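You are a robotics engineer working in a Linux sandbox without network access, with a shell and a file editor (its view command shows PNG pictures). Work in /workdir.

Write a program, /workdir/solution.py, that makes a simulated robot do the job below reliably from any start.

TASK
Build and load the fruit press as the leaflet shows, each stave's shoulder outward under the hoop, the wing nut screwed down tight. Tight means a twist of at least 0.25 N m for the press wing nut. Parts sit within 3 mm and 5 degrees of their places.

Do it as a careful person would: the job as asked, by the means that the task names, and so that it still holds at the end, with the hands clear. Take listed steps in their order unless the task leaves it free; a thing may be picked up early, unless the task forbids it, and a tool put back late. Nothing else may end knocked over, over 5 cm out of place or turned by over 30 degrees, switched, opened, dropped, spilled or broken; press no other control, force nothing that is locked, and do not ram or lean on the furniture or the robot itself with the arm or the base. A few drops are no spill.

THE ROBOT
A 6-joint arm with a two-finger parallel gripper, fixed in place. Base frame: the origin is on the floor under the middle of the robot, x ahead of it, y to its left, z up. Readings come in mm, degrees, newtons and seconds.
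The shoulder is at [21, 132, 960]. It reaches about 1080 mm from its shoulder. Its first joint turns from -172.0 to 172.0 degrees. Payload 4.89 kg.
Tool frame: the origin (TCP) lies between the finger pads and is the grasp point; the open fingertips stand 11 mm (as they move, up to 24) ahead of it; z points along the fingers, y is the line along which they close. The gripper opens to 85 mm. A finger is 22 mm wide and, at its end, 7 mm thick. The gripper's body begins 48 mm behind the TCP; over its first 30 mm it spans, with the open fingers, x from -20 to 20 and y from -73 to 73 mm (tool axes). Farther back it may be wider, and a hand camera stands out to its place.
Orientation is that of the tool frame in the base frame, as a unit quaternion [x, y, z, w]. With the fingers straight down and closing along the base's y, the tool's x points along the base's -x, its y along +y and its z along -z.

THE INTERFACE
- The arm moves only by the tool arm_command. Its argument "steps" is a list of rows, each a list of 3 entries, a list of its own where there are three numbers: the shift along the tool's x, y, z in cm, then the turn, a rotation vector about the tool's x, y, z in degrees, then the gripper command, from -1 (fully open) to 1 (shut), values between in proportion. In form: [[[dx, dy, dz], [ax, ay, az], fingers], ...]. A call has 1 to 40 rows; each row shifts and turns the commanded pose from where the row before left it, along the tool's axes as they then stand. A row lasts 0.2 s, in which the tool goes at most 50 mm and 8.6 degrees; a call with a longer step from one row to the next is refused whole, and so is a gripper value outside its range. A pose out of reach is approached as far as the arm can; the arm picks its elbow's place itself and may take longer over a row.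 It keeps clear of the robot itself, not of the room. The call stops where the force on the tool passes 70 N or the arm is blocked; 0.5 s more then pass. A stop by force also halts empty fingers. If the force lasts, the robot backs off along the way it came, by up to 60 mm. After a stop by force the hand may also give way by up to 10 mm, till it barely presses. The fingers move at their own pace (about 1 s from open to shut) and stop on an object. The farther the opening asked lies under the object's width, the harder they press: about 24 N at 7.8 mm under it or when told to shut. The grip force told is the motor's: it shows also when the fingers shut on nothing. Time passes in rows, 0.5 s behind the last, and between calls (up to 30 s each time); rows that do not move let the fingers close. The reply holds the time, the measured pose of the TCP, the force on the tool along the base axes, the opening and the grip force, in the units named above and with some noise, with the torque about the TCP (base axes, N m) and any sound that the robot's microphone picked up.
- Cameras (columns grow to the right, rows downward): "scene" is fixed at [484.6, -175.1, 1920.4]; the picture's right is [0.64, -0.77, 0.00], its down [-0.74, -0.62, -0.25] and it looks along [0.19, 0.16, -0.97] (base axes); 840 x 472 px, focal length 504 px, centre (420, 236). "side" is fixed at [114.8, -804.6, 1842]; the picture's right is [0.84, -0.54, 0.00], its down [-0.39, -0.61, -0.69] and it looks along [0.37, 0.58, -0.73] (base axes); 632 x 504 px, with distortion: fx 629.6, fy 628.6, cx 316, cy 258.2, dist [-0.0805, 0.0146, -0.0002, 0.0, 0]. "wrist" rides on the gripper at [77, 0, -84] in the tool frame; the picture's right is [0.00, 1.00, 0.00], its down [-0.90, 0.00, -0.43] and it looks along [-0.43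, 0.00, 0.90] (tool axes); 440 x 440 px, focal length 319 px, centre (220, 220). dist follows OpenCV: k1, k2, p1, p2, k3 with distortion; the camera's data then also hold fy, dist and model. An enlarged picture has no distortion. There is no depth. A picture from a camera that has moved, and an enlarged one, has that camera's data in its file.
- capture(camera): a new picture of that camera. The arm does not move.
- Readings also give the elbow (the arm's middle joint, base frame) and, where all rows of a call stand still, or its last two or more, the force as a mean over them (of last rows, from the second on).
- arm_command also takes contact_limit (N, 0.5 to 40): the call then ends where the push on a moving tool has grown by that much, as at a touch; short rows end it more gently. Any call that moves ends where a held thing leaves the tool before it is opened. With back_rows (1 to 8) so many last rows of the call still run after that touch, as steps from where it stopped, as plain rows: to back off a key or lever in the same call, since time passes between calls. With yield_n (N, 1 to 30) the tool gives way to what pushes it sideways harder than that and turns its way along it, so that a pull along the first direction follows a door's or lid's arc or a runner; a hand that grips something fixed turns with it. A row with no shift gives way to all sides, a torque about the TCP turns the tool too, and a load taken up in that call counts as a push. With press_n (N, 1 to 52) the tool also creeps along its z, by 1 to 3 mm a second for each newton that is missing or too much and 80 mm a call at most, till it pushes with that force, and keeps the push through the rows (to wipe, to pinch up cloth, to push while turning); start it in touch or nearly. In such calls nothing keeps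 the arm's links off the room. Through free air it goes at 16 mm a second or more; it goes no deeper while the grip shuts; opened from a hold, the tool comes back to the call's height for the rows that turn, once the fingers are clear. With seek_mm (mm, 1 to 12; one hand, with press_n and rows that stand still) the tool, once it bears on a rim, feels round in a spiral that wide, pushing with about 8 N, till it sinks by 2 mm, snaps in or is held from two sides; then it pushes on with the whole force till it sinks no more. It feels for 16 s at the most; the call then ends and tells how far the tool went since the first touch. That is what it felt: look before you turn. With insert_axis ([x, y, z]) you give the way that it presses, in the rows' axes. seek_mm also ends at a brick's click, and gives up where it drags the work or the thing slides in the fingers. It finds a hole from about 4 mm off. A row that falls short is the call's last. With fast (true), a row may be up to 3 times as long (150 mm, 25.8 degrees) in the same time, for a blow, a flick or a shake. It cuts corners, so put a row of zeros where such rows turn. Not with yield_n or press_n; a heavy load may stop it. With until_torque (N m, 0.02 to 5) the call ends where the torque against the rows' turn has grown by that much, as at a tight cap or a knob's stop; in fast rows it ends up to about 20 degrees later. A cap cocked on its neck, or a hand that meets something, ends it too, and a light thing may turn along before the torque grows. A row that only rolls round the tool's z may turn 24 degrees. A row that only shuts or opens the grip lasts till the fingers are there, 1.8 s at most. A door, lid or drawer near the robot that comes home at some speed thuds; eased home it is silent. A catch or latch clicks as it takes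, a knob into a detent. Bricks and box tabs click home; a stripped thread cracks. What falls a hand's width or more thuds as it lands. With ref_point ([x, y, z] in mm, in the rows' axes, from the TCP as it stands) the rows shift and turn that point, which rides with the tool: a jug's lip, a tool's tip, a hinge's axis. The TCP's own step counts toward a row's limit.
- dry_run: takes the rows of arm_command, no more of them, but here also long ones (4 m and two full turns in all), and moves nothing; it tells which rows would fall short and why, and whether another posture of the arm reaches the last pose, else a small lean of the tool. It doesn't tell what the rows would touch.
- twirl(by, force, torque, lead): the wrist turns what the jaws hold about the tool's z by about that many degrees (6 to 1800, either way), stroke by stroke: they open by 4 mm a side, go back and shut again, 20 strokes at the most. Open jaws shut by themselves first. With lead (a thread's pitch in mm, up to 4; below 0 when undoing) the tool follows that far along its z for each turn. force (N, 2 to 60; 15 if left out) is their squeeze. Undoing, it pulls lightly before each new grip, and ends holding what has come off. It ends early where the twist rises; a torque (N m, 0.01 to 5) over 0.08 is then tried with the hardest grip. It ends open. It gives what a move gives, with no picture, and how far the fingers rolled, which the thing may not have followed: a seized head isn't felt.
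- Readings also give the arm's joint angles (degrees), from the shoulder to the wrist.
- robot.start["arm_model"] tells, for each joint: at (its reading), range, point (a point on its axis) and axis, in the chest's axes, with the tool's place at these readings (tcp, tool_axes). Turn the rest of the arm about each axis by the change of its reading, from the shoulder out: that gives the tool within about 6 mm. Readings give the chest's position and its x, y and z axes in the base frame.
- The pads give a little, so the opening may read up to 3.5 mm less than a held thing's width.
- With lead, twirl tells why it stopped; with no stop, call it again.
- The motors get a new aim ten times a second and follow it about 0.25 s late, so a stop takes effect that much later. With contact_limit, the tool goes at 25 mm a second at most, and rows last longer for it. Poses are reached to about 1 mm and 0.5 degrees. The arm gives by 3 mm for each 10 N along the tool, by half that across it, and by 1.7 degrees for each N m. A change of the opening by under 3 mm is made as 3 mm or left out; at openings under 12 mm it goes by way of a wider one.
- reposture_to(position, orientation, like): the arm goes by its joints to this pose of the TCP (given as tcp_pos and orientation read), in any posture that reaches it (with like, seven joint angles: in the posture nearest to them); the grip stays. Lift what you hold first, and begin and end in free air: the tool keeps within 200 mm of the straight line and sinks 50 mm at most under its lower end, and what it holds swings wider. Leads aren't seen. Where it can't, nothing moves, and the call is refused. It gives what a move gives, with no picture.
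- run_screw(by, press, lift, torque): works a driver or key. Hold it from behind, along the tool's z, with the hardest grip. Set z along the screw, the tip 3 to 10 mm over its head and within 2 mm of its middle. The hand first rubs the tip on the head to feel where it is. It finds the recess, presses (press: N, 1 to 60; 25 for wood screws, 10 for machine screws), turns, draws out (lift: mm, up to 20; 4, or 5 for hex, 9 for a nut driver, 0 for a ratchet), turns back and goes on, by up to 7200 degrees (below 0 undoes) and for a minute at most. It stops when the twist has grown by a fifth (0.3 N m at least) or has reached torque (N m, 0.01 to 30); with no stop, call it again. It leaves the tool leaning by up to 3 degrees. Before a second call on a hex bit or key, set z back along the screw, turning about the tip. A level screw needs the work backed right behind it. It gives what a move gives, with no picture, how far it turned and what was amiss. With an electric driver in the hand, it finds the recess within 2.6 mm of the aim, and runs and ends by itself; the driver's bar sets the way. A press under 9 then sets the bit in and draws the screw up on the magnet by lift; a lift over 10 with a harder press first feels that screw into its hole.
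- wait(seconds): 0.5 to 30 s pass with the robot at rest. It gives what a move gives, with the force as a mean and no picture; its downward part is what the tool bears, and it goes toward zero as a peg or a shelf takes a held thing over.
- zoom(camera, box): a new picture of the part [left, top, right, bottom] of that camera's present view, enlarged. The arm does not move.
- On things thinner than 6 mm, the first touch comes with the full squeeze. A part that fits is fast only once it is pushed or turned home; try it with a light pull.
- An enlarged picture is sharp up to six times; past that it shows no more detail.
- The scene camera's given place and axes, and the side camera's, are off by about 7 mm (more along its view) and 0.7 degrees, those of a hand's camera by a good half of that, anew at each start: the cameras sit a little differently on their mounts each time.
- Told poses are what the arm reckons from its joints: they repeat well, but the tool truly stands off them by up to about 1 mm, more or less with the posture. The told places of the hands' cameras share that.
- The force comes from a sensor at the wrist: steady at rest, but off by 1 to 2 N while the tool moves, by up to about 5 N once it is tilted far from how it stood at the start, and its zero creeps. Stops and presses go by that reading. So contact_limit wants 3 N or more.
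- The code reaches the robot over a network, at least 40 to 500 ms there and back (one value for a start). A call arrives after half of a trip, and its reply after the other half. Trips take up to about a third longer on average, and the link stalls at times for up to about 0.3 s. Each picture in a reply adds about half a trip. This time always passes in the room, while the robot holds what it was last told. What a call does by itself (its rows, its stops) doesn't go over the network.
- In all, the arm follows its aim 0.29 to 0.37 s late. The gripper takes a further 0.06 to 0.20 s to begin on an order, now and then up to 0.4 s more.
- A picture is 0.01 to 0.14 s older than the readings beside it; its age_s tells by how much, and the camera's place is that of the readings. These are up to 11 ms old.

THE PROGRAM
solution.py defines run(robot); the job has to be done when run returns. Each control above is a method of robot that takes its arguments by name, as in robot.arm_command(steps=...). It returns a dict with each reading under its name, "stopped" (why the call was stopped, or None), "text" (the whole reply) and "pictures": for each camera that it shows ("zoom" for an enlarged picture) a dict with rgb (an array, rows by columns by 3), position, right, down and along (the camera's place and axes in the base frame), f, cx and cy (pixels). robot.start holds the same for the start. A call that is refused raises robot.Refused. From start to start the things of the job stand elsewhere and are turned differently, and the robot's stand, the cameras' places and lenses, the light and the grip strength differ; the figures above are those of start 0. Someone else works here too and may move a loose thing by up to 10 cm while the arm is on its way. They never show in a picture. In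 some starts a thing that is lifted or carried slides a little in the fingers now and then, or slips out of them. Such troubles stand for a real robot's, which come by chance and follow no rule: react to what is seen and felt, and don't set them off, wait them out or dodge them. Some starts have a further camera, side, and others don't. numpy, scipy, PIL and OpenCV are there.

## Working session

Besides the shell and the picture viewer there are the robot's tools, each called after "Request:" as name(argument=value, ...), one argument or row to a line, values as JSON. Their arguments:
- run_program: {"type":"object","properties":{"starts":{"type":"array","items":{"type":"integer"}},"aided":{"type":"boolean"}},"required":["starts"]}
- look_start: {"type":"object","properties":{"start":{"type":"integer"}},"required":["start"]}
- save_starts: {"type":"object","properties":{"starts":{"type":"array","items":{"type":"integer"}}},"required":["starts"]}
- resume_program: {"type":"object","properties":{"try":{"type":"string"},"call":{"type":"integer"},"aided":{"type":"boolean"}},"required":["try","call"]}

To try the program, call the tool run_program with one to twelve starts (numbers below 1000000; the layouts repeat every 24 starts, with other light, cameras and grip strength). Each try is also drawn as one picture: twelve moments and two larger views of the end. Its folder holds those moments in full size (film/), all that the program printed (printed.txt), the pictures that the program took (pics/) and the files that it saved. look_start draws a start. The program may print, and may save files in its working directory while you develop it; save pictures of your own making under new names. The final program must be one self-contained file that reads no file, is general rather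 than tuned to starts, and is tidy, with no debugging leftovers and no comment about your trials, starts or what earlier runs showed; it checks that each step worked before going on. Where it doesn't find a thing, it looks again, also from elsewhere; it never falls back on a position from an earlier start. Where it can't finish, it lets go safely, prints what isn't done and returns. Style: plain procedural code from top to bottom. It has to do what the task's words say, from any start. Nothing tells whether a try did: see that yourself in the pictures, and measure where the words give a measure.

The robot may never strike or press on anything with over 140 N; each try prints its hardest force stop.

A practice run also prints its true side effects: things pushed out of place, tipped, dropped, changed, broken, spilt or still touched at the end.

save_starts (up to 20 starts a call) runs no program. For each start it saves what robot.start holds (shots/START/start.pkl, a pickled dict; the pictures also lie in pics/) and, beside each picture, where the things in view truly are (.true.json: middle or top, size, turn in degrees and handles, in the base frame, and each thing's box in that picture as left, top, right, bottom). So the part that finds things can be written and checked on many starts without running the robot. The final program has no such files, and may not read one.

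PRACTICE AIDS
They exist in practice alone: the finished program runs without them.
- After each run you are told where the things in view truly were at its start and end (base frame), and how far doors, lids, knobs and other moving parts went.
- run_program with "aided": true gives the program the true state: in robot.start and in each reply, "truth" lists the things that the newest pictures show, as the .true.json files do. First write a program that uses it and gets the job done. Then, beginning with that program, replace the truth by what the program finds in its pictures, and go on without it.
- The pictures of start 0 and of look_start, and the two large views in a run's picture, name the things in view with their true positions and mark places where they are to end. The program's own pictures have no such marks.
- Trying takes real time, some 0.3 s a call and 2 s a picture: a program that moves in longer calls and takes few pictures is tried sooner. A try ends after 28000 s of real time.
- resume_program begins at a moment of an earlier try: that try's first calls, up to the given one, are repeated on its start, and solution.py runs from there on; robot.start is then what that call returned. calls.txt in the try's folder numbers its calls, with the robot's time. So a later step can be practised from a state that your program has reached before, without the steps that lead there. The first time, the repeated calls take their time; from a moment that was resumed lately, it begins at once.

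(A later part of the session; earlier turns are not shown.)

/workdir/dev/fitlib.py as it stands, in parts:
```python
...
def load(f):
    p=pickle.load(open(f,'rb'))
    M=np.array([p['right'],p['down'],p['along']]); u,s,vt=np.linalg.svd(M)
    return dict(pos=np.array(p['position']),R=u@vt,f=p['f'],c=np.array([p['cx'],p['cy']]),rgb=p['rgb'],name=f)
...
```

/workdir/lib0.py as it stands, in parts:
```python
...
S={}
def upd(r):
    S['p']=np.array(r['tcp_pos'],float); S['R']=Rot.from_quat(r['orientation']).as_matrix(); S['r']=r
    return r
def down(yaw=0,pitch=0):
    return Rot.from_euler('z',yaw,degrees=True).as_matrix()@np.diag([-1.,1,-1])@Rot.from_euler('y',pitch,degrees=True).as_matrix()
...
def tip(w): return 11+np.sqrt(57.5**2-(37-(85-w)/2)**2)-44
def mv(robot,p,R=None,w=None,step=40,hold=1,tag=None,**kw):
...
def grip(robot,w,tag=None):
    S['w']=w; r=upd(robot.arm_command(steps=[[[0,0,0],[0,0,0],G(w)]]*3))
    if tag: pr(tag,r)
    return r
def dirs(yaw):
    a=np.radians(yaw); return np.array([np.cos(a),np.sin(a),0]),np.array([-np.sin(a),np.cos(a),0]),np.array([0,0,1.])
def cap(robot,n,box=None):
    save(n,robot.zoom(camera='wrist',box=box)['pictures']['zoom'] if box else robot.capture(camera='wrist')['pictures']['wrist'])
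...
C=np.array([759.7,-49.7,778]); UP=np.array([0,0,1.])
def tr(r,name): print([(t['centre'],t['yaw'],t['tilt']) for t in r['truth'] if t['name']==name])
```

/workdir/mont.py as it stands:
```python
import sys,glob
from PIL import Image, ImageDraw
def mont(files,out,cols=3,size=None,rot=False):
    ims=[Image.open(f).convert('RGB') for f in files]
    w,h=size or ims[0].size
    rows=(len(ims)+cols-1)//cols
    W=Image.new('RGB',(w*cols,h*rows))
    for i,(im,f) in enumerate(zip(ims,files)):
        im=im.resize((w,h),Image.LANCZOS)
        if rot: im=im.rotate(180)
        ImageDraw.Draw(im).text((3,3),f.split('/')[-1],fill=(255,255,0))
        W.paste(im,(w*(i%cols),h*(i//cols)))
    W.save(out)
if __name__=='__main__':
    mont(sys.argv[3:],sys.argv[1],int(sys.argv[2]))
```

View /workdir/m0.png

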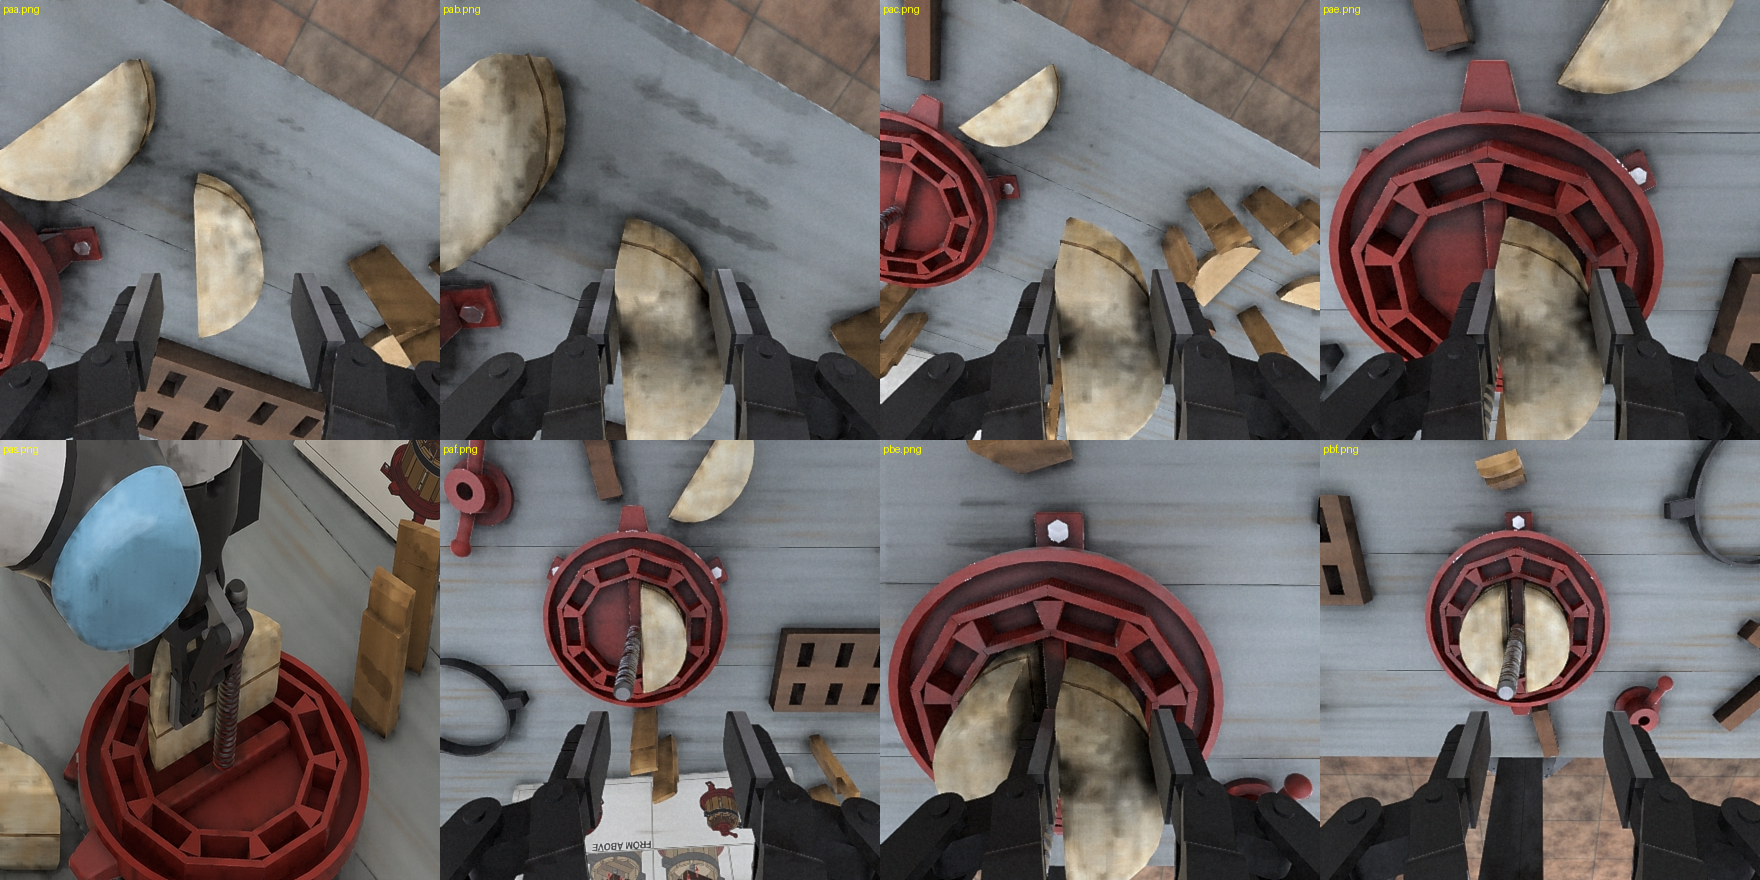

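View /workdir/m1.png

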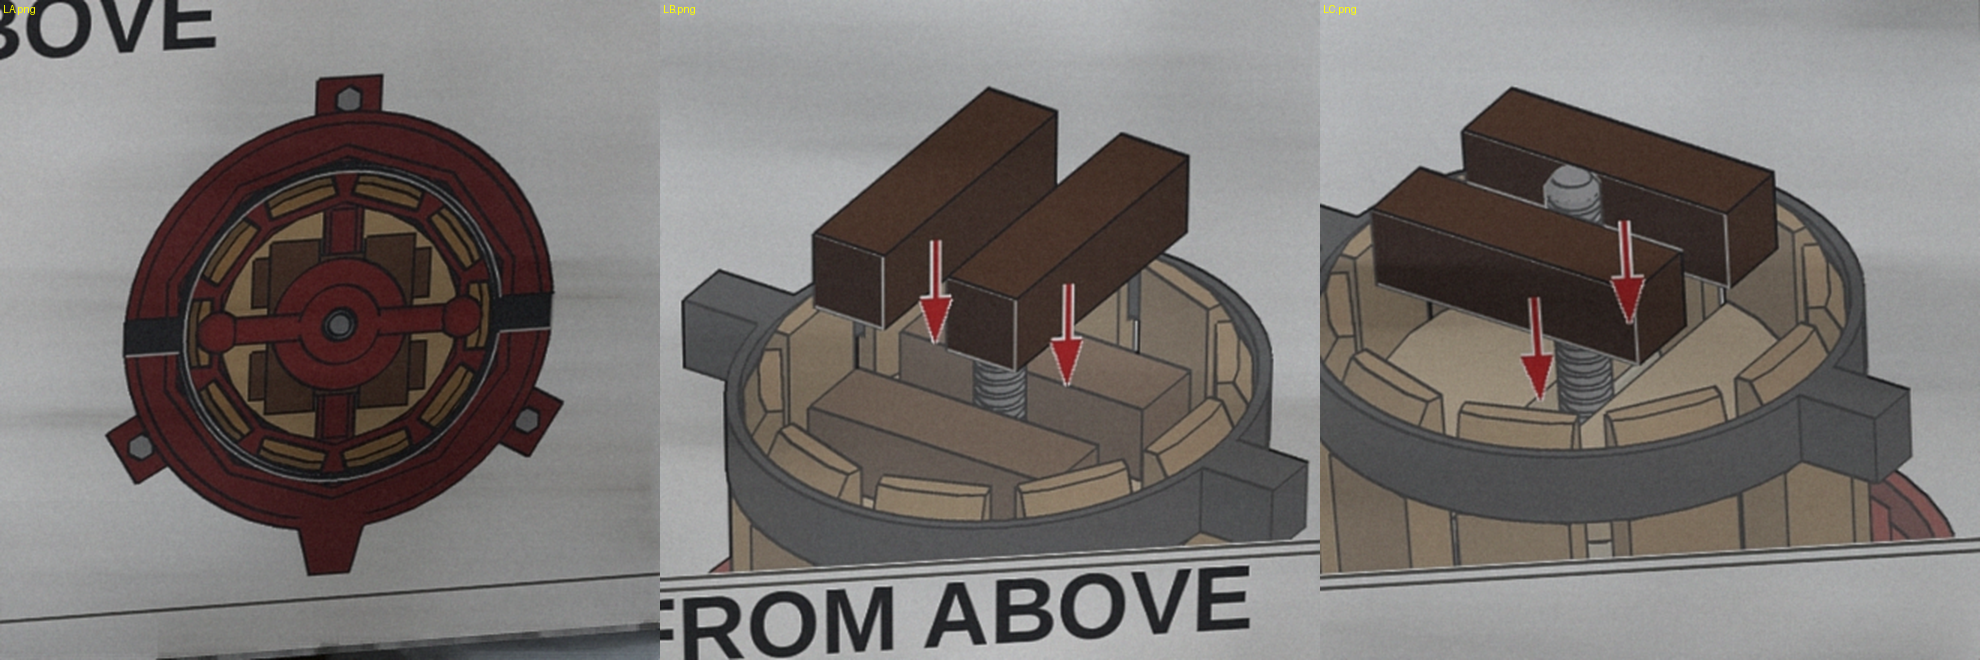

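```bash
cd /workdir; cat lib0.py > solution.py; cat >> solution.py <<'EOF'
def cyaw():
    x=-S['cR'][:,0]; return np.degrees(np.arctan2(x[1],x[0]))
def travel(robot,p,yaw,pitch=0,w=None,z=1000,tag=None):
    if S['cp'][2]<z-1: mv(robot,[S['cp'][0],S['cp'][1],z],step=20,hold=0)
    y0=S.get('yaw',0)
    if abs(yaw-y0)>170: mv(robot,[(S['cp'][0]+p[0])/2,(S['cp'][1]+p[1])/2,z],down((yaw+y0)/2),w,hold=0)
    mv(robot,[p[0],p[1],z],down(yaw,pitch),w,tag=tag); S['yaw']=yaw
def w180(a): return (a+90)%180-90
def half(robot,c,yaw,H,W,side_,z0,name,depth,off=31):
    ex,ey,ez=dirs(yaw)
    ty=(yaw+90+90)%180-90
    d=dirs(ty)[0]
    c=np.array([c[0],c[1],740.]); Rr=W+9
    wg=np.sqrt(Rr**2-(off-11)**2)-9
    p=c-d*off+ex*(wg/2-W/2)+ez*(H-depth+tip(wg))
    if name=='ba': p=c+d*off+ex*(wg/2-W/2)+ez*(H-depth+tip(wg)); ty+=180 if ty<0 else -180; print(ty)
    travel(robot,p,ty,0,wg+12)
    mv(robot,p+ez*70,tag='pre'); cap(robot,name+'a')
    mv(robot,p,step=10,contact_limit=8,tag='down')
    grip(robot,0,'grip')
    sgn=np.sign(ex@dirs(ty)[1])
    ty2=0 if sgn==side_ else -180
    d=dirs(ty2)[0]
    q=C-d*off+np.array([0,side_*(9+wg/2),z0+H-depth+tip(wg)])
    travel(robot,q+[0,side_*10,0],ty2)
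    mv(robot,q+ez*15+[0,side_*3,0],step=20); 
    mv(robot,q+ez*10,step=20,tag='hover'); cap(robot,name+'e')
    mv(robot,q-ez*6,step=3,contact_limit=5,tag='set')
    grip(robot,wg+8,'open')
    r=mv(robot,[q[0],q[1],1000],step=20); cap(robot,name+'f')
    tr(r,'half-moon board')
def run(robot):
    upd(robot.start); S['cp'],S['cR'],S['w']=S['p'],S['R'],47; S['yaw']=-180; C[2]=782
    mv(robot,[700,0,1020],down(-90)); S['yaw']=-90
    half(robot,[669,455],-172,12,44,1,60,'bb',10.5)
    st=[(627,238,-121),(685,235,98),(599,295,-109),(589,352,65),(741,394,-116),(899,-43,-165),(948,-17,33)]
    for k,(x,y,yaw) in enumerate(st):
        ex,ey,ez=dirs(yaw)
        ty=w180(yaw+90); p=np.array([x,y,740+102-20+24.])-ex*2
        travel(robot,p,ty,0,26,z=960)
        mv(robot,p+ez*45); 
        if k<2: cap(robot,'s%da'%k)
        mv(robot,p,step=10,contact_limit=6); grip(robot,0,'grip')
        a=[90,126,162,-162,-126,-18,18][k]
        ty2=(a+ty-yaw-(-13)+180)%360-180-13
        q=C+dirs(a)[0]*62+ez*(102-20+24)
        mv(robot,p+ez*120,step=20)
        travel(robot,q,ty2,z=1010)
        mv(robot,q+ez*21,step=20); mv(robot,S['cp']+(q+ez*19-S['p']),tag='hover')
        if k<3: cap(robot,'s%db'%k); cap(robot,'s%dc'%k,[160,160,280,280])
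        mv(robot,S['cp']-ez*28,step=3,contact_limit=8,tag='set')
        grip(robot,20); r=mv(robot,q+ez*60,step=20)
    tr(r,'oak stave')
    half(robot,[698,309],-98,12,44,-1,60,'bc',10.5)
EOF
```

```text
(no output)
```

Request:
resume_program(
  try="005_start0",
  call=48,
  aided=true,
)

```text
start 0: the program ran to its end; ended at 350 s after 129 calls; force stops 0; side effects: none; picture: runs/006_start0/film.png
truly, at the start (base frame, mm): oak stave middle [899.0, -43.0, 792.0], turned -165.0 degrees; oak stave middle [1042.0, 223.0, 792.0], turned 26.0 degrees; oak stave middle [627.0, 238.0, 792.0], turned -121.0 degrees; oak stave middle [741.0, 394.0, 792.0], turned -116.0 degrees; oak stave middle [951.0, 198.0, 792.0], turned -75.0 degrees; oak stave middle [685.0, 235.0, 792.0], turned 98.0 degrees; oak stave middle [599.0, 295.0, 792.0], turned -109.0 degrees; oak stave middle [890.0, 425.0, 792.0], turned -161.0 degrees; oak stave middle [589.0, 352.0, 792.0], turned 65.0 degrees; oak stave middle [948.0, -17.0, 792.0], turned 33.0 degrees; pulp bundle middle [624.0, 27.0, 771.0], turned 57.0 degrees; half-moon board middle [698.0, 309.0, 747.0], turned -98.0 degrees; pulp bundle middle [655.0, 130.0, 771.0], turned 116.0 degrees; half-moon board middle [669.0, 455.0, 747.0], turned -172.0 degrees; press block middle [616.0, -421.0, 751.0], turned 158.0 degrees; press block middle [599.0, -81.0, 751.0], turned 13.0 degrees
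truly, at the end (base frame, mm): oak stave middle [951.0, -31.0, 758.0], turned -111.0 degrees; oak stave middle [1042.0, 223.0, 792.0], turned 26.0 degrees; oak stave middle [760.0, 14.0, 834.0], turned 90.0 degrees; oak stave middle [705.0, -98.0, 844.0], turned -125.0 degrees; oak stave middle [951.0, 198.0, 792.0], turned -75.0 degrees; oak stave middle [722.0, 2.0, 835.0], turned 126.0 degrees; oak stave middle [696.0, -29.0, 835.0], turned 162.0 degrees; oak stave middle [890.0, 425.0, 792.0], turned -161.0 degrees; oak stave middle [699.0, -67.0, 835.0], turned -162.0 degrees; oak stave middle [968.0, 31.0, 747.0], turned 144.0 degrees; pulp bundle middle [759.0, -80.0, 813.0], turned -90.0 degrees; half-moon board middle [762.0, -80.0, 851.0], turned -87.0 degrees; pulp bundle middle [760.0, -20.0, 813.0], turned 91.0 degrees; half-moon board middle [753.0, -20.0, 851.0], turned 88.0 degrees; press block middle [616.0, -421.0, 751.0], turned 158.0 degrees; press block middle [599.0, -81.0, 751.0], turned 13.0 degrees
anded pose now lies on the row's line, as far along as the tool got 
grip 274.5 [900.5, -43.4, 845.2] [0.609, 0.793, -0.001, 0.0] F [0.4, 0.5, -0.6] [-0.06, 0.06, 0.02] w 10.0 23.7 None 
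hover err[-0.  -0.1  0.5][ 0.09  0.07 -0.18] 286.4 [818.2, -69.2, 907.4] [-0.589, 0.808, -0.001, 0.0] F [0.2, 0.2, 0.0] [-0.04, 0.05, 0.01] w 0.0 18.9 None 
set err[ 0.3 -0.4  0. ][ 0.09  0.07 -0.18] 289.5 [818.5, -69.5, 878.9] [-0.589, 0.808, -0.001, 0.0] F [0.4, 0.0, 0.0] [0.0, 0.08, 0.03] w 0.0 19.8 None 
grip 305.1 [946.4, -18.2, 846.5] [0.477, 0.879, 0.0, 0.001] F [0.0, -0.5, -0.3] [0.06, 0.03, 0.01] w 0.0 20.2 None 
hover err[ -1.5   0.2 -29.9][-0.23 -0.12  0.02] 314.1 [818.0, -30.4, 907.1] [0.588, 0.809, 0.001, 0.002] F [0.3, -0.2, -0.3] [0.02, 0.09, 0.0] w 0.0 19.1 None 
set err[ -1.1  -0.  -30.2][-0.23 -0.12  0.02] 317.2 [818.4, -30.6, 878.8] [0.588, 0.809, 0.001, 0.002] F [-0.6, 0.0, 0.3] [0.02, -0.05, 0.02] w 0.0 19.2 None 
[([951.0, -31.0, 758.0], -111.0, 80), ([1042.0, 223.0, 792.0], 26.0, 0), ([760.0, 14.0, 834.0], 90.0, 0), ([706.0, -97.0, 844.0], -123.0, 23), ([951.0, 198.0, 792.0], -75.0, 0), ([722.0, 2.0, 835.0], 126.0, 1), ([696.0, -29.0, 835.0], 162.0, 4), ([890.0, 425.0, 792.0], -161.0, 0), ([698.0, -67.0, 835.0], -162.0, 4), ([968.0, 31.0, 747.0], 144.0, 90)]
pre err[ -1.1  -0.5 -30.9][-0.25 -0.33  0.02] 327.2 [666.5, 314.8, 803.2] [0.07, 0.998, 0.002, 0.003] F [-0.1, -0.4, -0.7] [0.07, 0.0, 0.01] w 52.0 0.1 None 
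down err[-0.9 -0.2 -3.5][-0.25 -0.33  0.02] 330.7 [666.7, 315.1, 760.6] [0.07, 0.998, 0.002, 0.003] F [-0.6, 0.3, 1.0] [-0.05, -0.01, 0.0] w 52.0 0.1 stopped in row 6: the force on the tool changed by as much as was asked; the commanded pose now lies on the row's line, as far along as the tool got 
grip 332.6 [667.1, 314.8, 762.6] [0.07, 0.998, 0.0, 0.003] F [-0.1, -0.2, 4.2] [0.0, 0.18, -0.02] w 40.0 24.0 None 
hover err[1.3 1.  1.2][0.34 0.11 0.11] 342.6 [730.0, -77.7, 877.3] [0.001, 1.0, -0.003, -0.001] F [0.5, -0.7, 0.1] [0.03, -0.05, 0.03] w 40.0 23.1 None 
set err[ 1.3  0.9 13.7][ 0.46 -0.23 -0.23] 344.8 [730.0, -77.8, 873.8] [-0.002, 1.0, -0.004, 0.002] F [3.0, -0.7, -0.4] [0.03, -0.06, 0.1] w 40.0 23.7 stopped in row 4: the force on the tool changed by as much as was asked; the commanded pose now lies on the row's line, as far along as the tool got 
open 346.7 [729.9, -78.1, 873.8] [-0.001, 1.0, -0.001, -0.001] F [-0.2, 0.1, -0.4] [0.0, 0.0, 0.02] w 48.8 0.1 None 
[([762.0, -80.0, 851.0], -87.0, 0), ([753.0, -20.0, 851.0], 88.0, 0)]
```

```bash
cd /workdir; D=runs/006_start0; head -27 $D/printed.txt | sed 's/the force on the tool changed.*//' | cut -c1-190; python3 - <<'EOF'
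from mont import mont
D='runs/006_start0/'
mont([D+n+'.png' for n in ['bba','bbe','bbf','s0a','s0b','s0c','s2c','bcf']],'m0.png',4)
EOF
```

```text
pre err[ 3.2  0.1 -1.5][ 0.01 -0.16  0.46] 92.4 [669.8, 486.1, 832.6] [0.659, 0.752, -0.001, 0.001] F [0.5, 0.6, -0.4] [-0.06, 0.08, 0.02] w 52.0 0.0 None 
down err[ 3.1  0.3 -1.2][ 0.01 -0.16  0.46] 96.9 [669.7, 486.3, 762.9] [0.659, 0.752, -0.001, 0.001] F [0.3, 0.5, -0.1] [-0.04, 0.05, 0.01] w 52.0 0.2 None 
grip 98.8 [669.7, 486.3, 763.1] [0.659, 0.752, -0.001, 0.001] F [0.3, 0.3, 0.6] [0.01, 0.02, 0.02] w 40.0 23.9 None 
hover err[-0.2 -0.4  1.2][-0.23  0.11  0.23] 109.2 [790.5, -21.1, 877.3] [1.0, -0.002, 0.001, 0.002] F [0.0, 0.5, -0.8] [-0.07, 0.03, 0.01] w 39.6 23.7 None 
set err[ 0.  -0.1  6.9][-0.23 -0.    0.23] 111.9 [790.7, -20.8, 867.0] [1.0, -0.002, 0.0, 0.002] F [0.7, -0.1, 0.0] [-0.03, 0.11, 0.02] w 39.6 23.8 stopped in row 6: 
open 113.6 [790.7, -20.8, 867.0] [1.0, -0.002, 0.0, 0.002] F [0.4, 0.4, -0.5] [-0.06, 0.09, 0.01] w 48.4 0.1 None 
[([698.0, 309.0, 747.0], -98.0, 0), ([759.0, -19.0, 851.0], 91.0, 0)]
grip 128.2 [629.4, 239.9, 845.9] [0.268, 0.963, 0.0, 0.002] F [-0.2, 0.3, 0.3] [-0.04, -0.01, 0.01] w 10.0 24.2 None 
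hover err[ 1.1 -0.4  0. ][0. 0. 0.] 140.2 [760.3, 12.1, 907.5] [1.0, 0.0, 0.0, 0.0] F [0.3, 0.1, -0.5] [-0.01, 0.07, 0.02] w 10.0 23.5 None 
set err[ 0.1 -0.7  8.3][ 0.   -0.11  0.  ] 144.2 [759.3, 11.8, 887.8] [1.0, 0.0, -0.001, 0.0] F [-0.1, -0.5, 0.8] [0.03, 0.18, 0.01] w 10.0 23.3 stopped in row 10: 
grip 162.7 [686.5, 233.5, 846.3] [-0.068, 0.998, 0.002, 0.003] F [0.1, 0.2, -0.1] [-0.04, 0.05, 0.02] w 10.0 24.0 None 
hover err[ 0.2 -0.2  0.1][ 0.18 -0.18  0.11] 172.3 [723.2, -0.3, 907.1] [-0.308, 0.951, -0.001, 0.002] F [-0.5, 0.6, 0.0] [-0.09, -0.05, 0.02] w 10.0 23.8 None 
set err[0.8 0.4 9.4][ 0.11 -0.33  0.11] 176.2 [723.8, 0.3, 888.4] [-0.308, 0.951, 0.0, 0.003] F [0.5, 0.4, 0.0] [0.03, 0.06, 0.0] w 10.0 23.8 stopped in row 10: 
grip 190.2 [600.2, 297.2, 846.1] [0.167, 0.986, 0.001, -0.001] F [0.1, 0.5, -0.6] [-0.06, 0.03, 0.01] w 10.0 23.8 None 
hover err[-0.9 -0.  -0.3][-0.12 -0.23  0.14] 200.9 [699.9, -30.1, 906.9] [0.81, 0.587, -0.001, 0.002] F [0.2, -0.2, 0.1] [0.03, 0.03, 0.02] w 10.0 24.2 None 
set err[-0.4 -0.4  8.7][ 0.16 -0.03  0.14] 204.9 [700.4, -30.5, 887.9] [0.81, 0.587, -0.001, -0.001] F [-0.3, -0.6, 0.6] [0.03, -0.15, 0.03] w 10.0 23.7 stopped in row 10: 
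grip 219.3 [587.8, 350.4, 845.3] [0.217, 0.976, -0.001, 0.001] F [-0.3, 0.1, -0.2] [0.0, 0.0, 0.03] w 10.0 23.7 None 
hover err[-0.4  0.4  0.8][ 0.25 -0.04  0.34] 231.0 [700.9, -68.3, 907.3] [0.807, -0.59, 0.001, -0.002] F [-0.2, -0.1, 0.4] [0.02, -0.02, 0.02] w 10.0 23.9 None 
set err[-0.1  0.3  8.6][ 0.09 -0.07  0.34] 233.8 [701.2, -68.4, 887.1] [0.807, -0.59, 0.0, -0.001] F [-0.2, 0.8, 0.3] [-0.12, 0.03, 0.01] w 10.0 23.2 stopped in row 10: 
grip 249.2 [738.2, 395.4, 845.0] [0.222, 0.975, -0.002, 0.0] F [0.0, 0.3, 0.1] [-0.02, 0.01, 0.02] w 10.0 23.8 None 
hover err[ 0.2 -0.1  0.8][-0.04 -0.11 -0.47] 260.1 [723.3, -100.0, 907.5] [0.305, 0.952, 0.0, 0.001] F [-0.3, 0.2, -0.7] [-0.03, 0.0, 0.02] w 10.0 23.4 None 
set err[ 0.2  0.  26.1][-0.04 -0.11 -0.47] 261.7 [723.3, -99.9, 904.8] [0.305, 0.952, 0.0, 0.001] F [-0.6, -0.1, 0.0] [0.0, -0.04, 0.03] w 10.0 23.4 stopped in row 4: 
grip 274.5 [900.5, -43.4, 845.2] [0.609, 0.793, -0.001, 0.0] F [0.4, 0.5, -0.6] [-0.06, 0.06, 0.02] w 10.0 23.7 None 
hover err[-0.  -0.1  0.5][ 0.09  0.07 -0.18] 286.4 [818.2, -69.2, 907.4] [-0.589, 0.808, -0.001, 0.0] F [0.2, 0.2, 0.0] [-0.04, 0.05, 0.01] w 0.0 18.9 None 
set err[ 0.3 -0.4  0. ][ 0.09  0.07 -0.18] 289.5 [818.5, -69.5, 878.9] [-0.589, 0.808, -0.001, 0.0] F [0.4, 0.0, 0.0] [0.0, 0.08, 0.03] w 0.0 19.8 None 
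grip 305.1 [946.4, -18.2, 846.5] [0.477, 0.879, 0.0, 0.001] F [0.0, -0.5, -0.3] [0.06, 0.03, 0.01] w 0.0 20.2 None 
hover err[ -1.5   0.2 -29.9][-0.23 -0.12  0.02] 314.1 [818.0, -30.4, 907.1] [0.588, 0.809, 0.001, 0.002] F [0.3, -0.2, -0.3] [0.02, 0.09, 0.0] w 0.0 19.1 None 
```

View /workdir/m0.png

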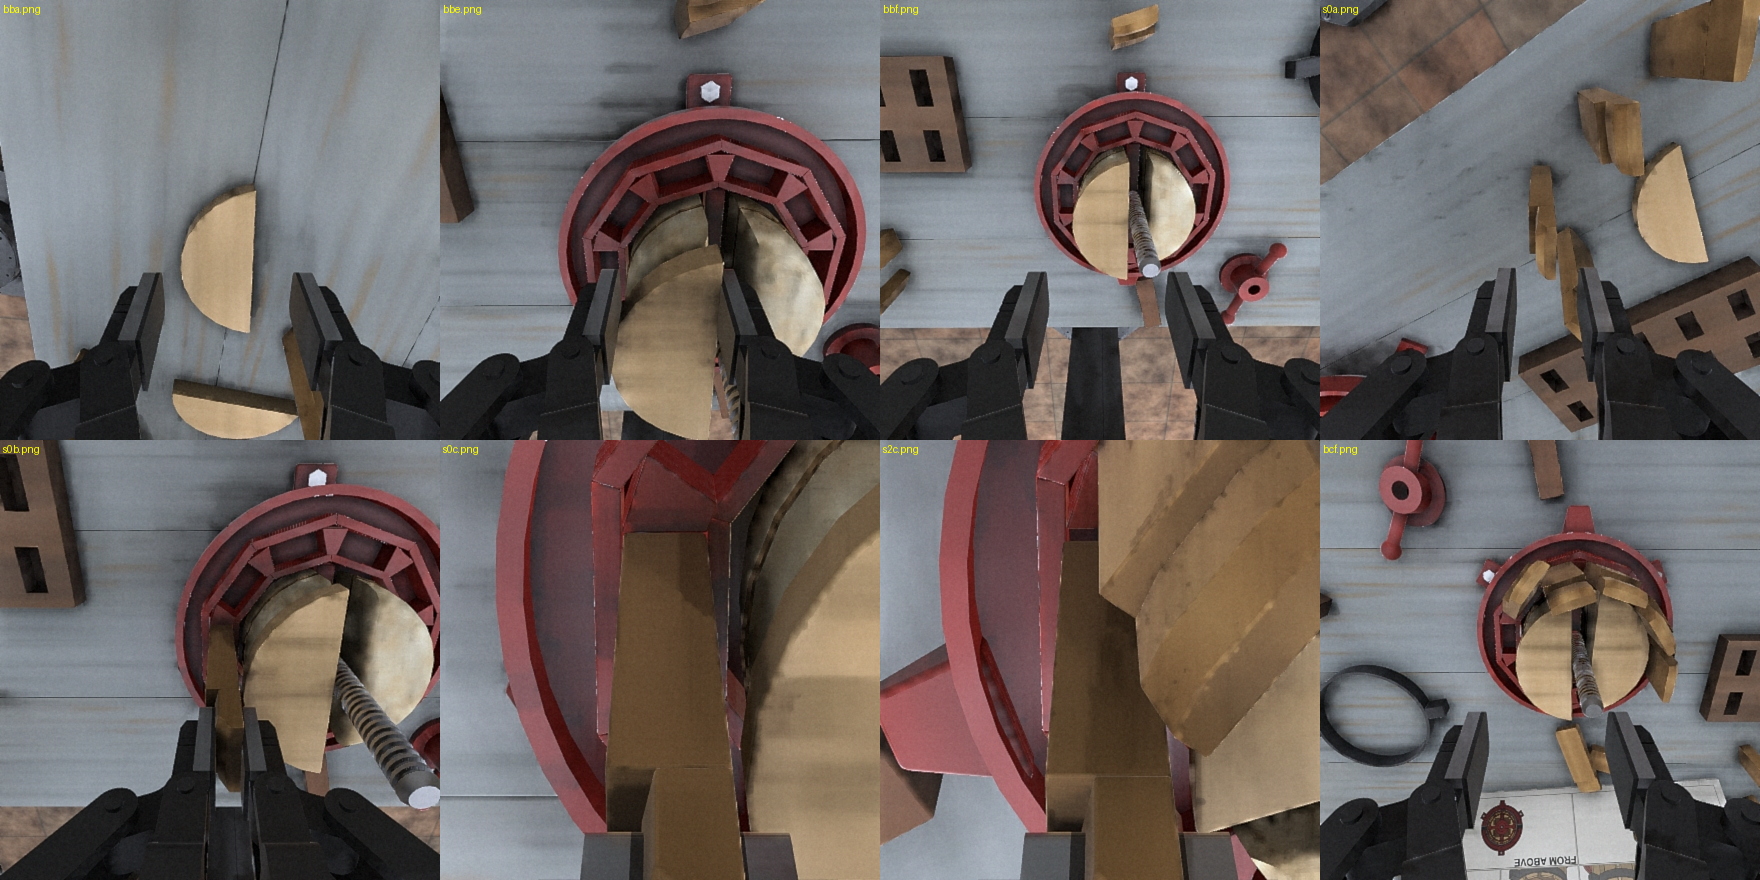

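```bash
cd /workdir; sed -n '98,112p' runs/006_start0/calls.txt | tr '\n' ';'; cat lib0.py > solution.py; cat >> solution.py <<'EOF'
def T(t,r): print(t,'|',r['stopped'],'|',{k:v for k,v in r.items() if k not in('text','truth','pictures','stopped','chest axes','chest position','elbow','joint angles','orientation')}, '|', [l for l in r['text'].split('\n') if ':' not in l[:45]])
def run(robot):
    upd(robot.start); S['cp'],S['cR'],S['w']=S['p'],S['R'],0
    T('start',robot.start)
    r=mv(robot,S['cp']+UP*120,step=20); T('lift',r); tr(r,'oak stave')
    r=mv(robot,S['cp']+UP*45,step=20); T('lift',r)
    r=mv(robot,[818,-69,1010],down(72)); T('go',r); tr(r,'oak stave')
    r=mv(robot,[990,-69,1010],down(72)); T('far',r)
    r=mv(robot,S['cp']-[100,0,0]); T('back',r); print(S['cp'])
EOF
```

```text
98 185.1 s arm_command;99 187.9 s arm_command;100 190.2 s arm_command;101 192.4 s arm_command;102 193.9 s arm_command;103 197.3 s arm_command;104 199.6 s arm_command;105 200.9 s arm_command;106 201.2 s capture;107 201.8 s zoom;108 204.9 s arm_command;109 206.7 s arm_command;110 208.6 s arm_command;111 209.7 s arm_command;112 213.1 s arm_command;
```

```bash
cd /workdir; grep -E ' (26[0-9]|27[0-9]|28[0-9])\.' runs/006_start0/calls.txt | tr '\n' ';'; ls runs/006_start0/film; wc -l runs/006_start0/calls.txt
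```

```text
133 260.1 s arm_command;134 261.7 s arm_command;135 263.5 s arm_command;136 265.3 s arm_command;137 266.3 s arm_command;138 268.4 s arm_command;139 269.8 s arm_command;140 272.7 s arm_command;141 274.5 s arm_command;142 276.6 s arm_command;143 278.0 s arm_command;144 282.9 s arm_command;145 285.2 s arm_command;146 286.4 s arm_command;147 289.5 s arm_command;00_0s.png
01_17s.png
02_40s.png
03_63s.png
04_83s.png
05_108s.png
06_130s.png
07_165s.png
08_200s.png
09_243s.png
10_305s.png
11_350s.png
177 runs/006_start0/calls.txt
```

Request:
resume_program(
  try="006_start0",
  call=141,
  aided=true,
)

```text
start 0: the program ran to its end; ended at 286 s after 5 calls; force stops 0; side effects: fp stave0 is still touched; picture: runs/007_start0/film.png
truly, at the start (base frame, mm): oak stave middle [899.0, -43.0, 792.0], turned -165.0 degrees; oak stave middle [1042.0, 223.0, 792.0], turned 26.0 degrees; oak stave middle [627.0, 238.0, 792.0], turned -121.0 degrees; oak stave middle [741.0, 394.0, 792.0], turned -116.0 degrees; oak stave middle [951.0, 198.0, 792.0], turned -75.0 degrees; oak stave middle [685.0, 235.0, 792.0], turned 98.0 degrees; oak stave middle [599.0, 295.0, 792.0], turned -109.0 degrees; oak stave middle [890.0, 425.0, 792.0], turned -161.0 degrees; oak stave middle [589.0, 352.0, 792.0], turned 65.0 degrees; oak stave middle [948.0, -17.0, 792.0], turned 33.0 degrees; pulp bundle middle [624.0, 27.0, 771.0], turned 57.0 degrees; half-moon board middle [698.0, 309.0, 747.0], turned -98.0 degrees; pulp bundle middle [655.0, 130.0, 771.0], turned 116.0 degrees; half-moon board middle [669.0, 455.0, 747.0], turned -172.0 degrees; press block middle [616.0, -421.0, 751.0], turned 158.0 degrees; press block middle [599.0,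 -81.0, 751.0], turned 13.0 degrees
truly, at the end (base frame, mm): oak stave middle [838.0, -52.0, 977.0], turned -19.0 degrees; oak stave middle [1042.0, 223.0, 792.0], turned 26.0 degrees; oak stave middle [674.0, 117.0, 747.0], turned -100.0 degrees; oak stave middle [741.0, 394.0, 792.0], turned -116.0 degrees; oak stave middle [951.0, 198.0, 792.0], turned -75.0 degrees; oak stave middle [696.0, 262.0, 747.0], turned -155.0 degrees; oak stave middle [587.0, 381.0, 761.0], turned 178.0 degrees; oak stave middle [890.0, 425.0, 792.0], turned -161.0 degrees; oak stave middle [618.0, 408.0, 747.0], turned -13.0 degrees; oak stave middle [948.0, -17.0, 793.0], turned 33.0 degrees; pulp bundle middle [760.0, -79.0, 813.0], turned -91.0 degrees; half-moon board middle [698.0, 310.0, 747.0], turned -97.0 degrees; pulp bundle middle [761.0, -19.0, 813.0], turned 92.0 degrees; half-moon board middle [706.0, 206.0, 747.0], turned -64.0 degrees; press block middle [616.0, -421.0, 751.0], turned 158.0 degrees; press block middle [599.0, -81.0, 751.0], turned 13.0 degrees
6, 0.0], [0.2846, -0.9586, 0.0], [-0.9586, -0.2846, -0.0008], [0.0008, 0.0001, -1.0]], 'slides': [False, False, False, False, False, False, False], 'tcp': [467.6, 260.7, 243.8], 'tool_axes': [[-1.0, -0.0006, -0.0008], [-0.0006, 1.0, 0.0001], [0.0008, 0.0001, -1.0]]}} | []
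lift | None | {'time_s': 275.6, 'tcp_pos': [897.4, -23.8, 944.9], 'ft_force': [0.1, -0.3, -0.4], 'wrist_torque': [0.06, 0.04, -0.02], 'grip_width': 14.0, 'finger_force': 23.7, "joints allow a turn about the tool's z of": [110.0, -230.0]} | []
[([903.0, -41.0, 913.0], -163.0, 0), ([1042.0, 223.0, 792.0], 26.0, 0), ([674.0, 117.0, 747.0], -100.0, 90), ([741.0, 394.0, 792.0], -116.0, 0), ([951.0, 198.0, 792.0], -75.0, 0), ([696.0, 262.0, 747.0], -155.0, 90), ([587.0, 381.0, 761.0], 178.0, 90), ([890.0, 425.0, 792.0], -161.0, 0), ([618.0, 408.0, 747.0], -13.0, 90), ([948.0, -17.0, 793.0], 33.0, 0)]
lift | None | {'time_s': 277.2, 'tcp_pos': [897.2, -23.8, 989.4], 'ft_force': [0.7, 0.1, -0.4], 'wrist_torque': [-0.01, 0.12, 0.01], 'grip_width': 14.0, 'finger_force': 23.9, "joints allow a turn about the tool's z of": [110.0, -230.0]} | []
go | None | {'time_s': 282.1, 'tcp_pos': [816.7, -68.3, 1009.6], 'ft_force': [0.7, 0.1, -1.2], 'wrist_torque': [-0.01, 0.12, 0.0], 'grip_width': 14.0, 'finger_force': 23.5, "joints allow a turn about the tool's z of": [260.0, -80.0]} | []
[([823.0, -52.0, 978.0], -19.0, 0), ([1042.0, 223.0, 792.0], 26.0, 0), ([674.0, 117.0, 747.0], -100.0, 90), ([741.0, 394.0, 792.0], -116.0, 0), ([951.0, 198.0, 792.0], -75.0, 0), ([696.0, 262.0, 747.0], -155.0, 90), ([587.0, 381.0, 761.0], 178.0, 90), ([890.0, 425.0, 792.0], -161.0, 0), ([618.0, 408.0, 747.0], -13.0, 90), ([948.0, -17.0, 793.0], 33.0, 0)]
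far | None | {'time_s': 283.9, 'tcp_pos': [932.0, -68.2, 1009.8], 'ft_force': [0.5, -0.1, -0.7], 'wrist_torque': [0.0, 0.12, 0.02], 'grip_width': 14.0, 'finger_force': 24.2, 'out of reach, approached as far as the arm can': 'row 4 (row 4: joint 3 at its end (1 is at the shoulder); short by 22.0 mm and 0.0 degrees)', "joints allow a turn about the tool's z of": [260.0, -90.0]} | ['out of reach, approached as far as the arm can: row 4 (row 4: joint 3 at its end (1 is at the shoulder); short by 22.0 mm and 0.0 degrees)']
back | None | {'time_s': 285.6, 'tcp_pos': [831.8, -68.2, 1009.2], 'ft_force': [1.0, -0.1, -0.4], 'wrist_torque': [0.01, 0.18, 0.01], 'grip_width': 14.0, 'finger_force': 23.4, "joints allow a turn about the tool's z of": [260.0, -80.0]} | []
[ 890.  -69. 1010.]
```

```bash
cd /workdir; python3 - <<'EOF'
import json,numpy as np,glob,pickle
for i in range(12):
    t=json.load(open('shots/%d/pics/000_scene.true.json'%i))['things']
    o=[]
    for x in t:
        c=x['centre']; r=np.hypot(c[0]-60,c[1]); az=np.degrees(np.arctan2(c[1],c[0]-60))
        if r>880: o.append('%s r%d a%d'%(x['name'].split()[-1],r,abs((x['yaw']-az+90)%180-90)))
    d=pickle.load(open('shots/%d/start.pkl'%i,'rb')); p=d['pictures']['scene']; im=p['rgb'].astype(float)
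    import cv2
    red=((im[...,0]>1.7*im[...,1])&(im[...,0]>1.6*im[...,2])&(im[...,1]<1.15*im[...,2])&(im[...,0]>40)).astype(np.uint8)
    n,lab,st,ce=cv2.connectedComponentsWithStats(cv2.morphologyEx(red,cv2.MORPH_CLOSE,np.ones((5,5))))
    k=1+st[1:,4].argmax(); dd=p['along']+p['right']*(ce[k,0]-p['cx'])/p['f']+p['down']*(ce[k,1]-p['cy'])/p['f']; P=p['position']+dd*(790-p['position'][2])/dd[2]
    print(i,'base',P[:2].round(),o)
print(d['arm_model'])
EOF
```

```text
0 base [746. -49.] ['stave r1007 a13', 'stave r912 a87', 'stave r932 a8', 'stave r888 a34']
1 base [726. -94.] ['stave r976 a49', 'stave r934 a84', 'block r883 a5', 'block r884 a52']
2 base [756. -11.] ['stave r942 a68', 'stave r927 a61', 'stave r907 a47']
3 base [668. -15.] ['board r944 a48']
4 base [814. -95.] ['stave r909 a79', 'stave r1004 a64', 'block r982 a44']
5 base [ 664. -118.] []
6 base [815. -54.] ['stave r954 a49', 'stave r967 a13', 'stave r903 a6', 'stave r916 a50']
7 base [713. -55.] ['stave r886 a75', 'stave r956 a48', 'stave r951 a4', 'block r922 a12']
8 base [ 668. -190.] ['stave r894 a58', 'stave r984 a2', 'stave r881 a4', 'board r903 a8']
9 base [764. -51.] ['stave r968 a42', 'stave r885 a71', 'stave r911 a24']
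10 base [802.  -2.] ['stave r928 a7', 'stave r937 a10', 'stave r883 a64', 'stave r1022 a45', 'stave r949 a16', 'block r885 a3']
11 base [756.   6.] ['stave r982 a16', 'stave r891 a57', 'block r884 a34']
{'at': [21.49, 2.55, 0.0, 91.59, 94.21, 90.14, 21.56], 'range': [[-170.0, 170.0], [-95.0, 112.0], [0.0, 0.0], [2.0, 164.0], [-66.0, 273.0], [-170.0, 170.0], [-175.0, 175.0]], 'point': [[60.0, 0.0, 0.0], [9.4, 128.4, 0.0], [9.4, 128.4, 0.0], [75.0, 13.4, 424.6], [438.8, 156.7, 396.3], [392.3, 274.9, 396.3], [485.5, 311.3, 296.4]], 'axis': [[0.0, 0.0, 1.0], [-0.3664, 0.9305, 0.0], [0.0, 0.0, 0.0], [-0.3664, 0.9305, 0.0], [0.3664, -0.9305, 0.0], [-0.9305, -0.3664, -0.0011], [0.0019, -0.0019, -1.0]], 'slides': [False, False, False, False, False, False, False], 'tcp': [485.8, 311.1, 154.3], 'tool_axes': [[-1.0, 0.0011, -0.0019], [0.0011, 1.0, -0.0019], [0.0019, -0.0019, -1.0]]}
```

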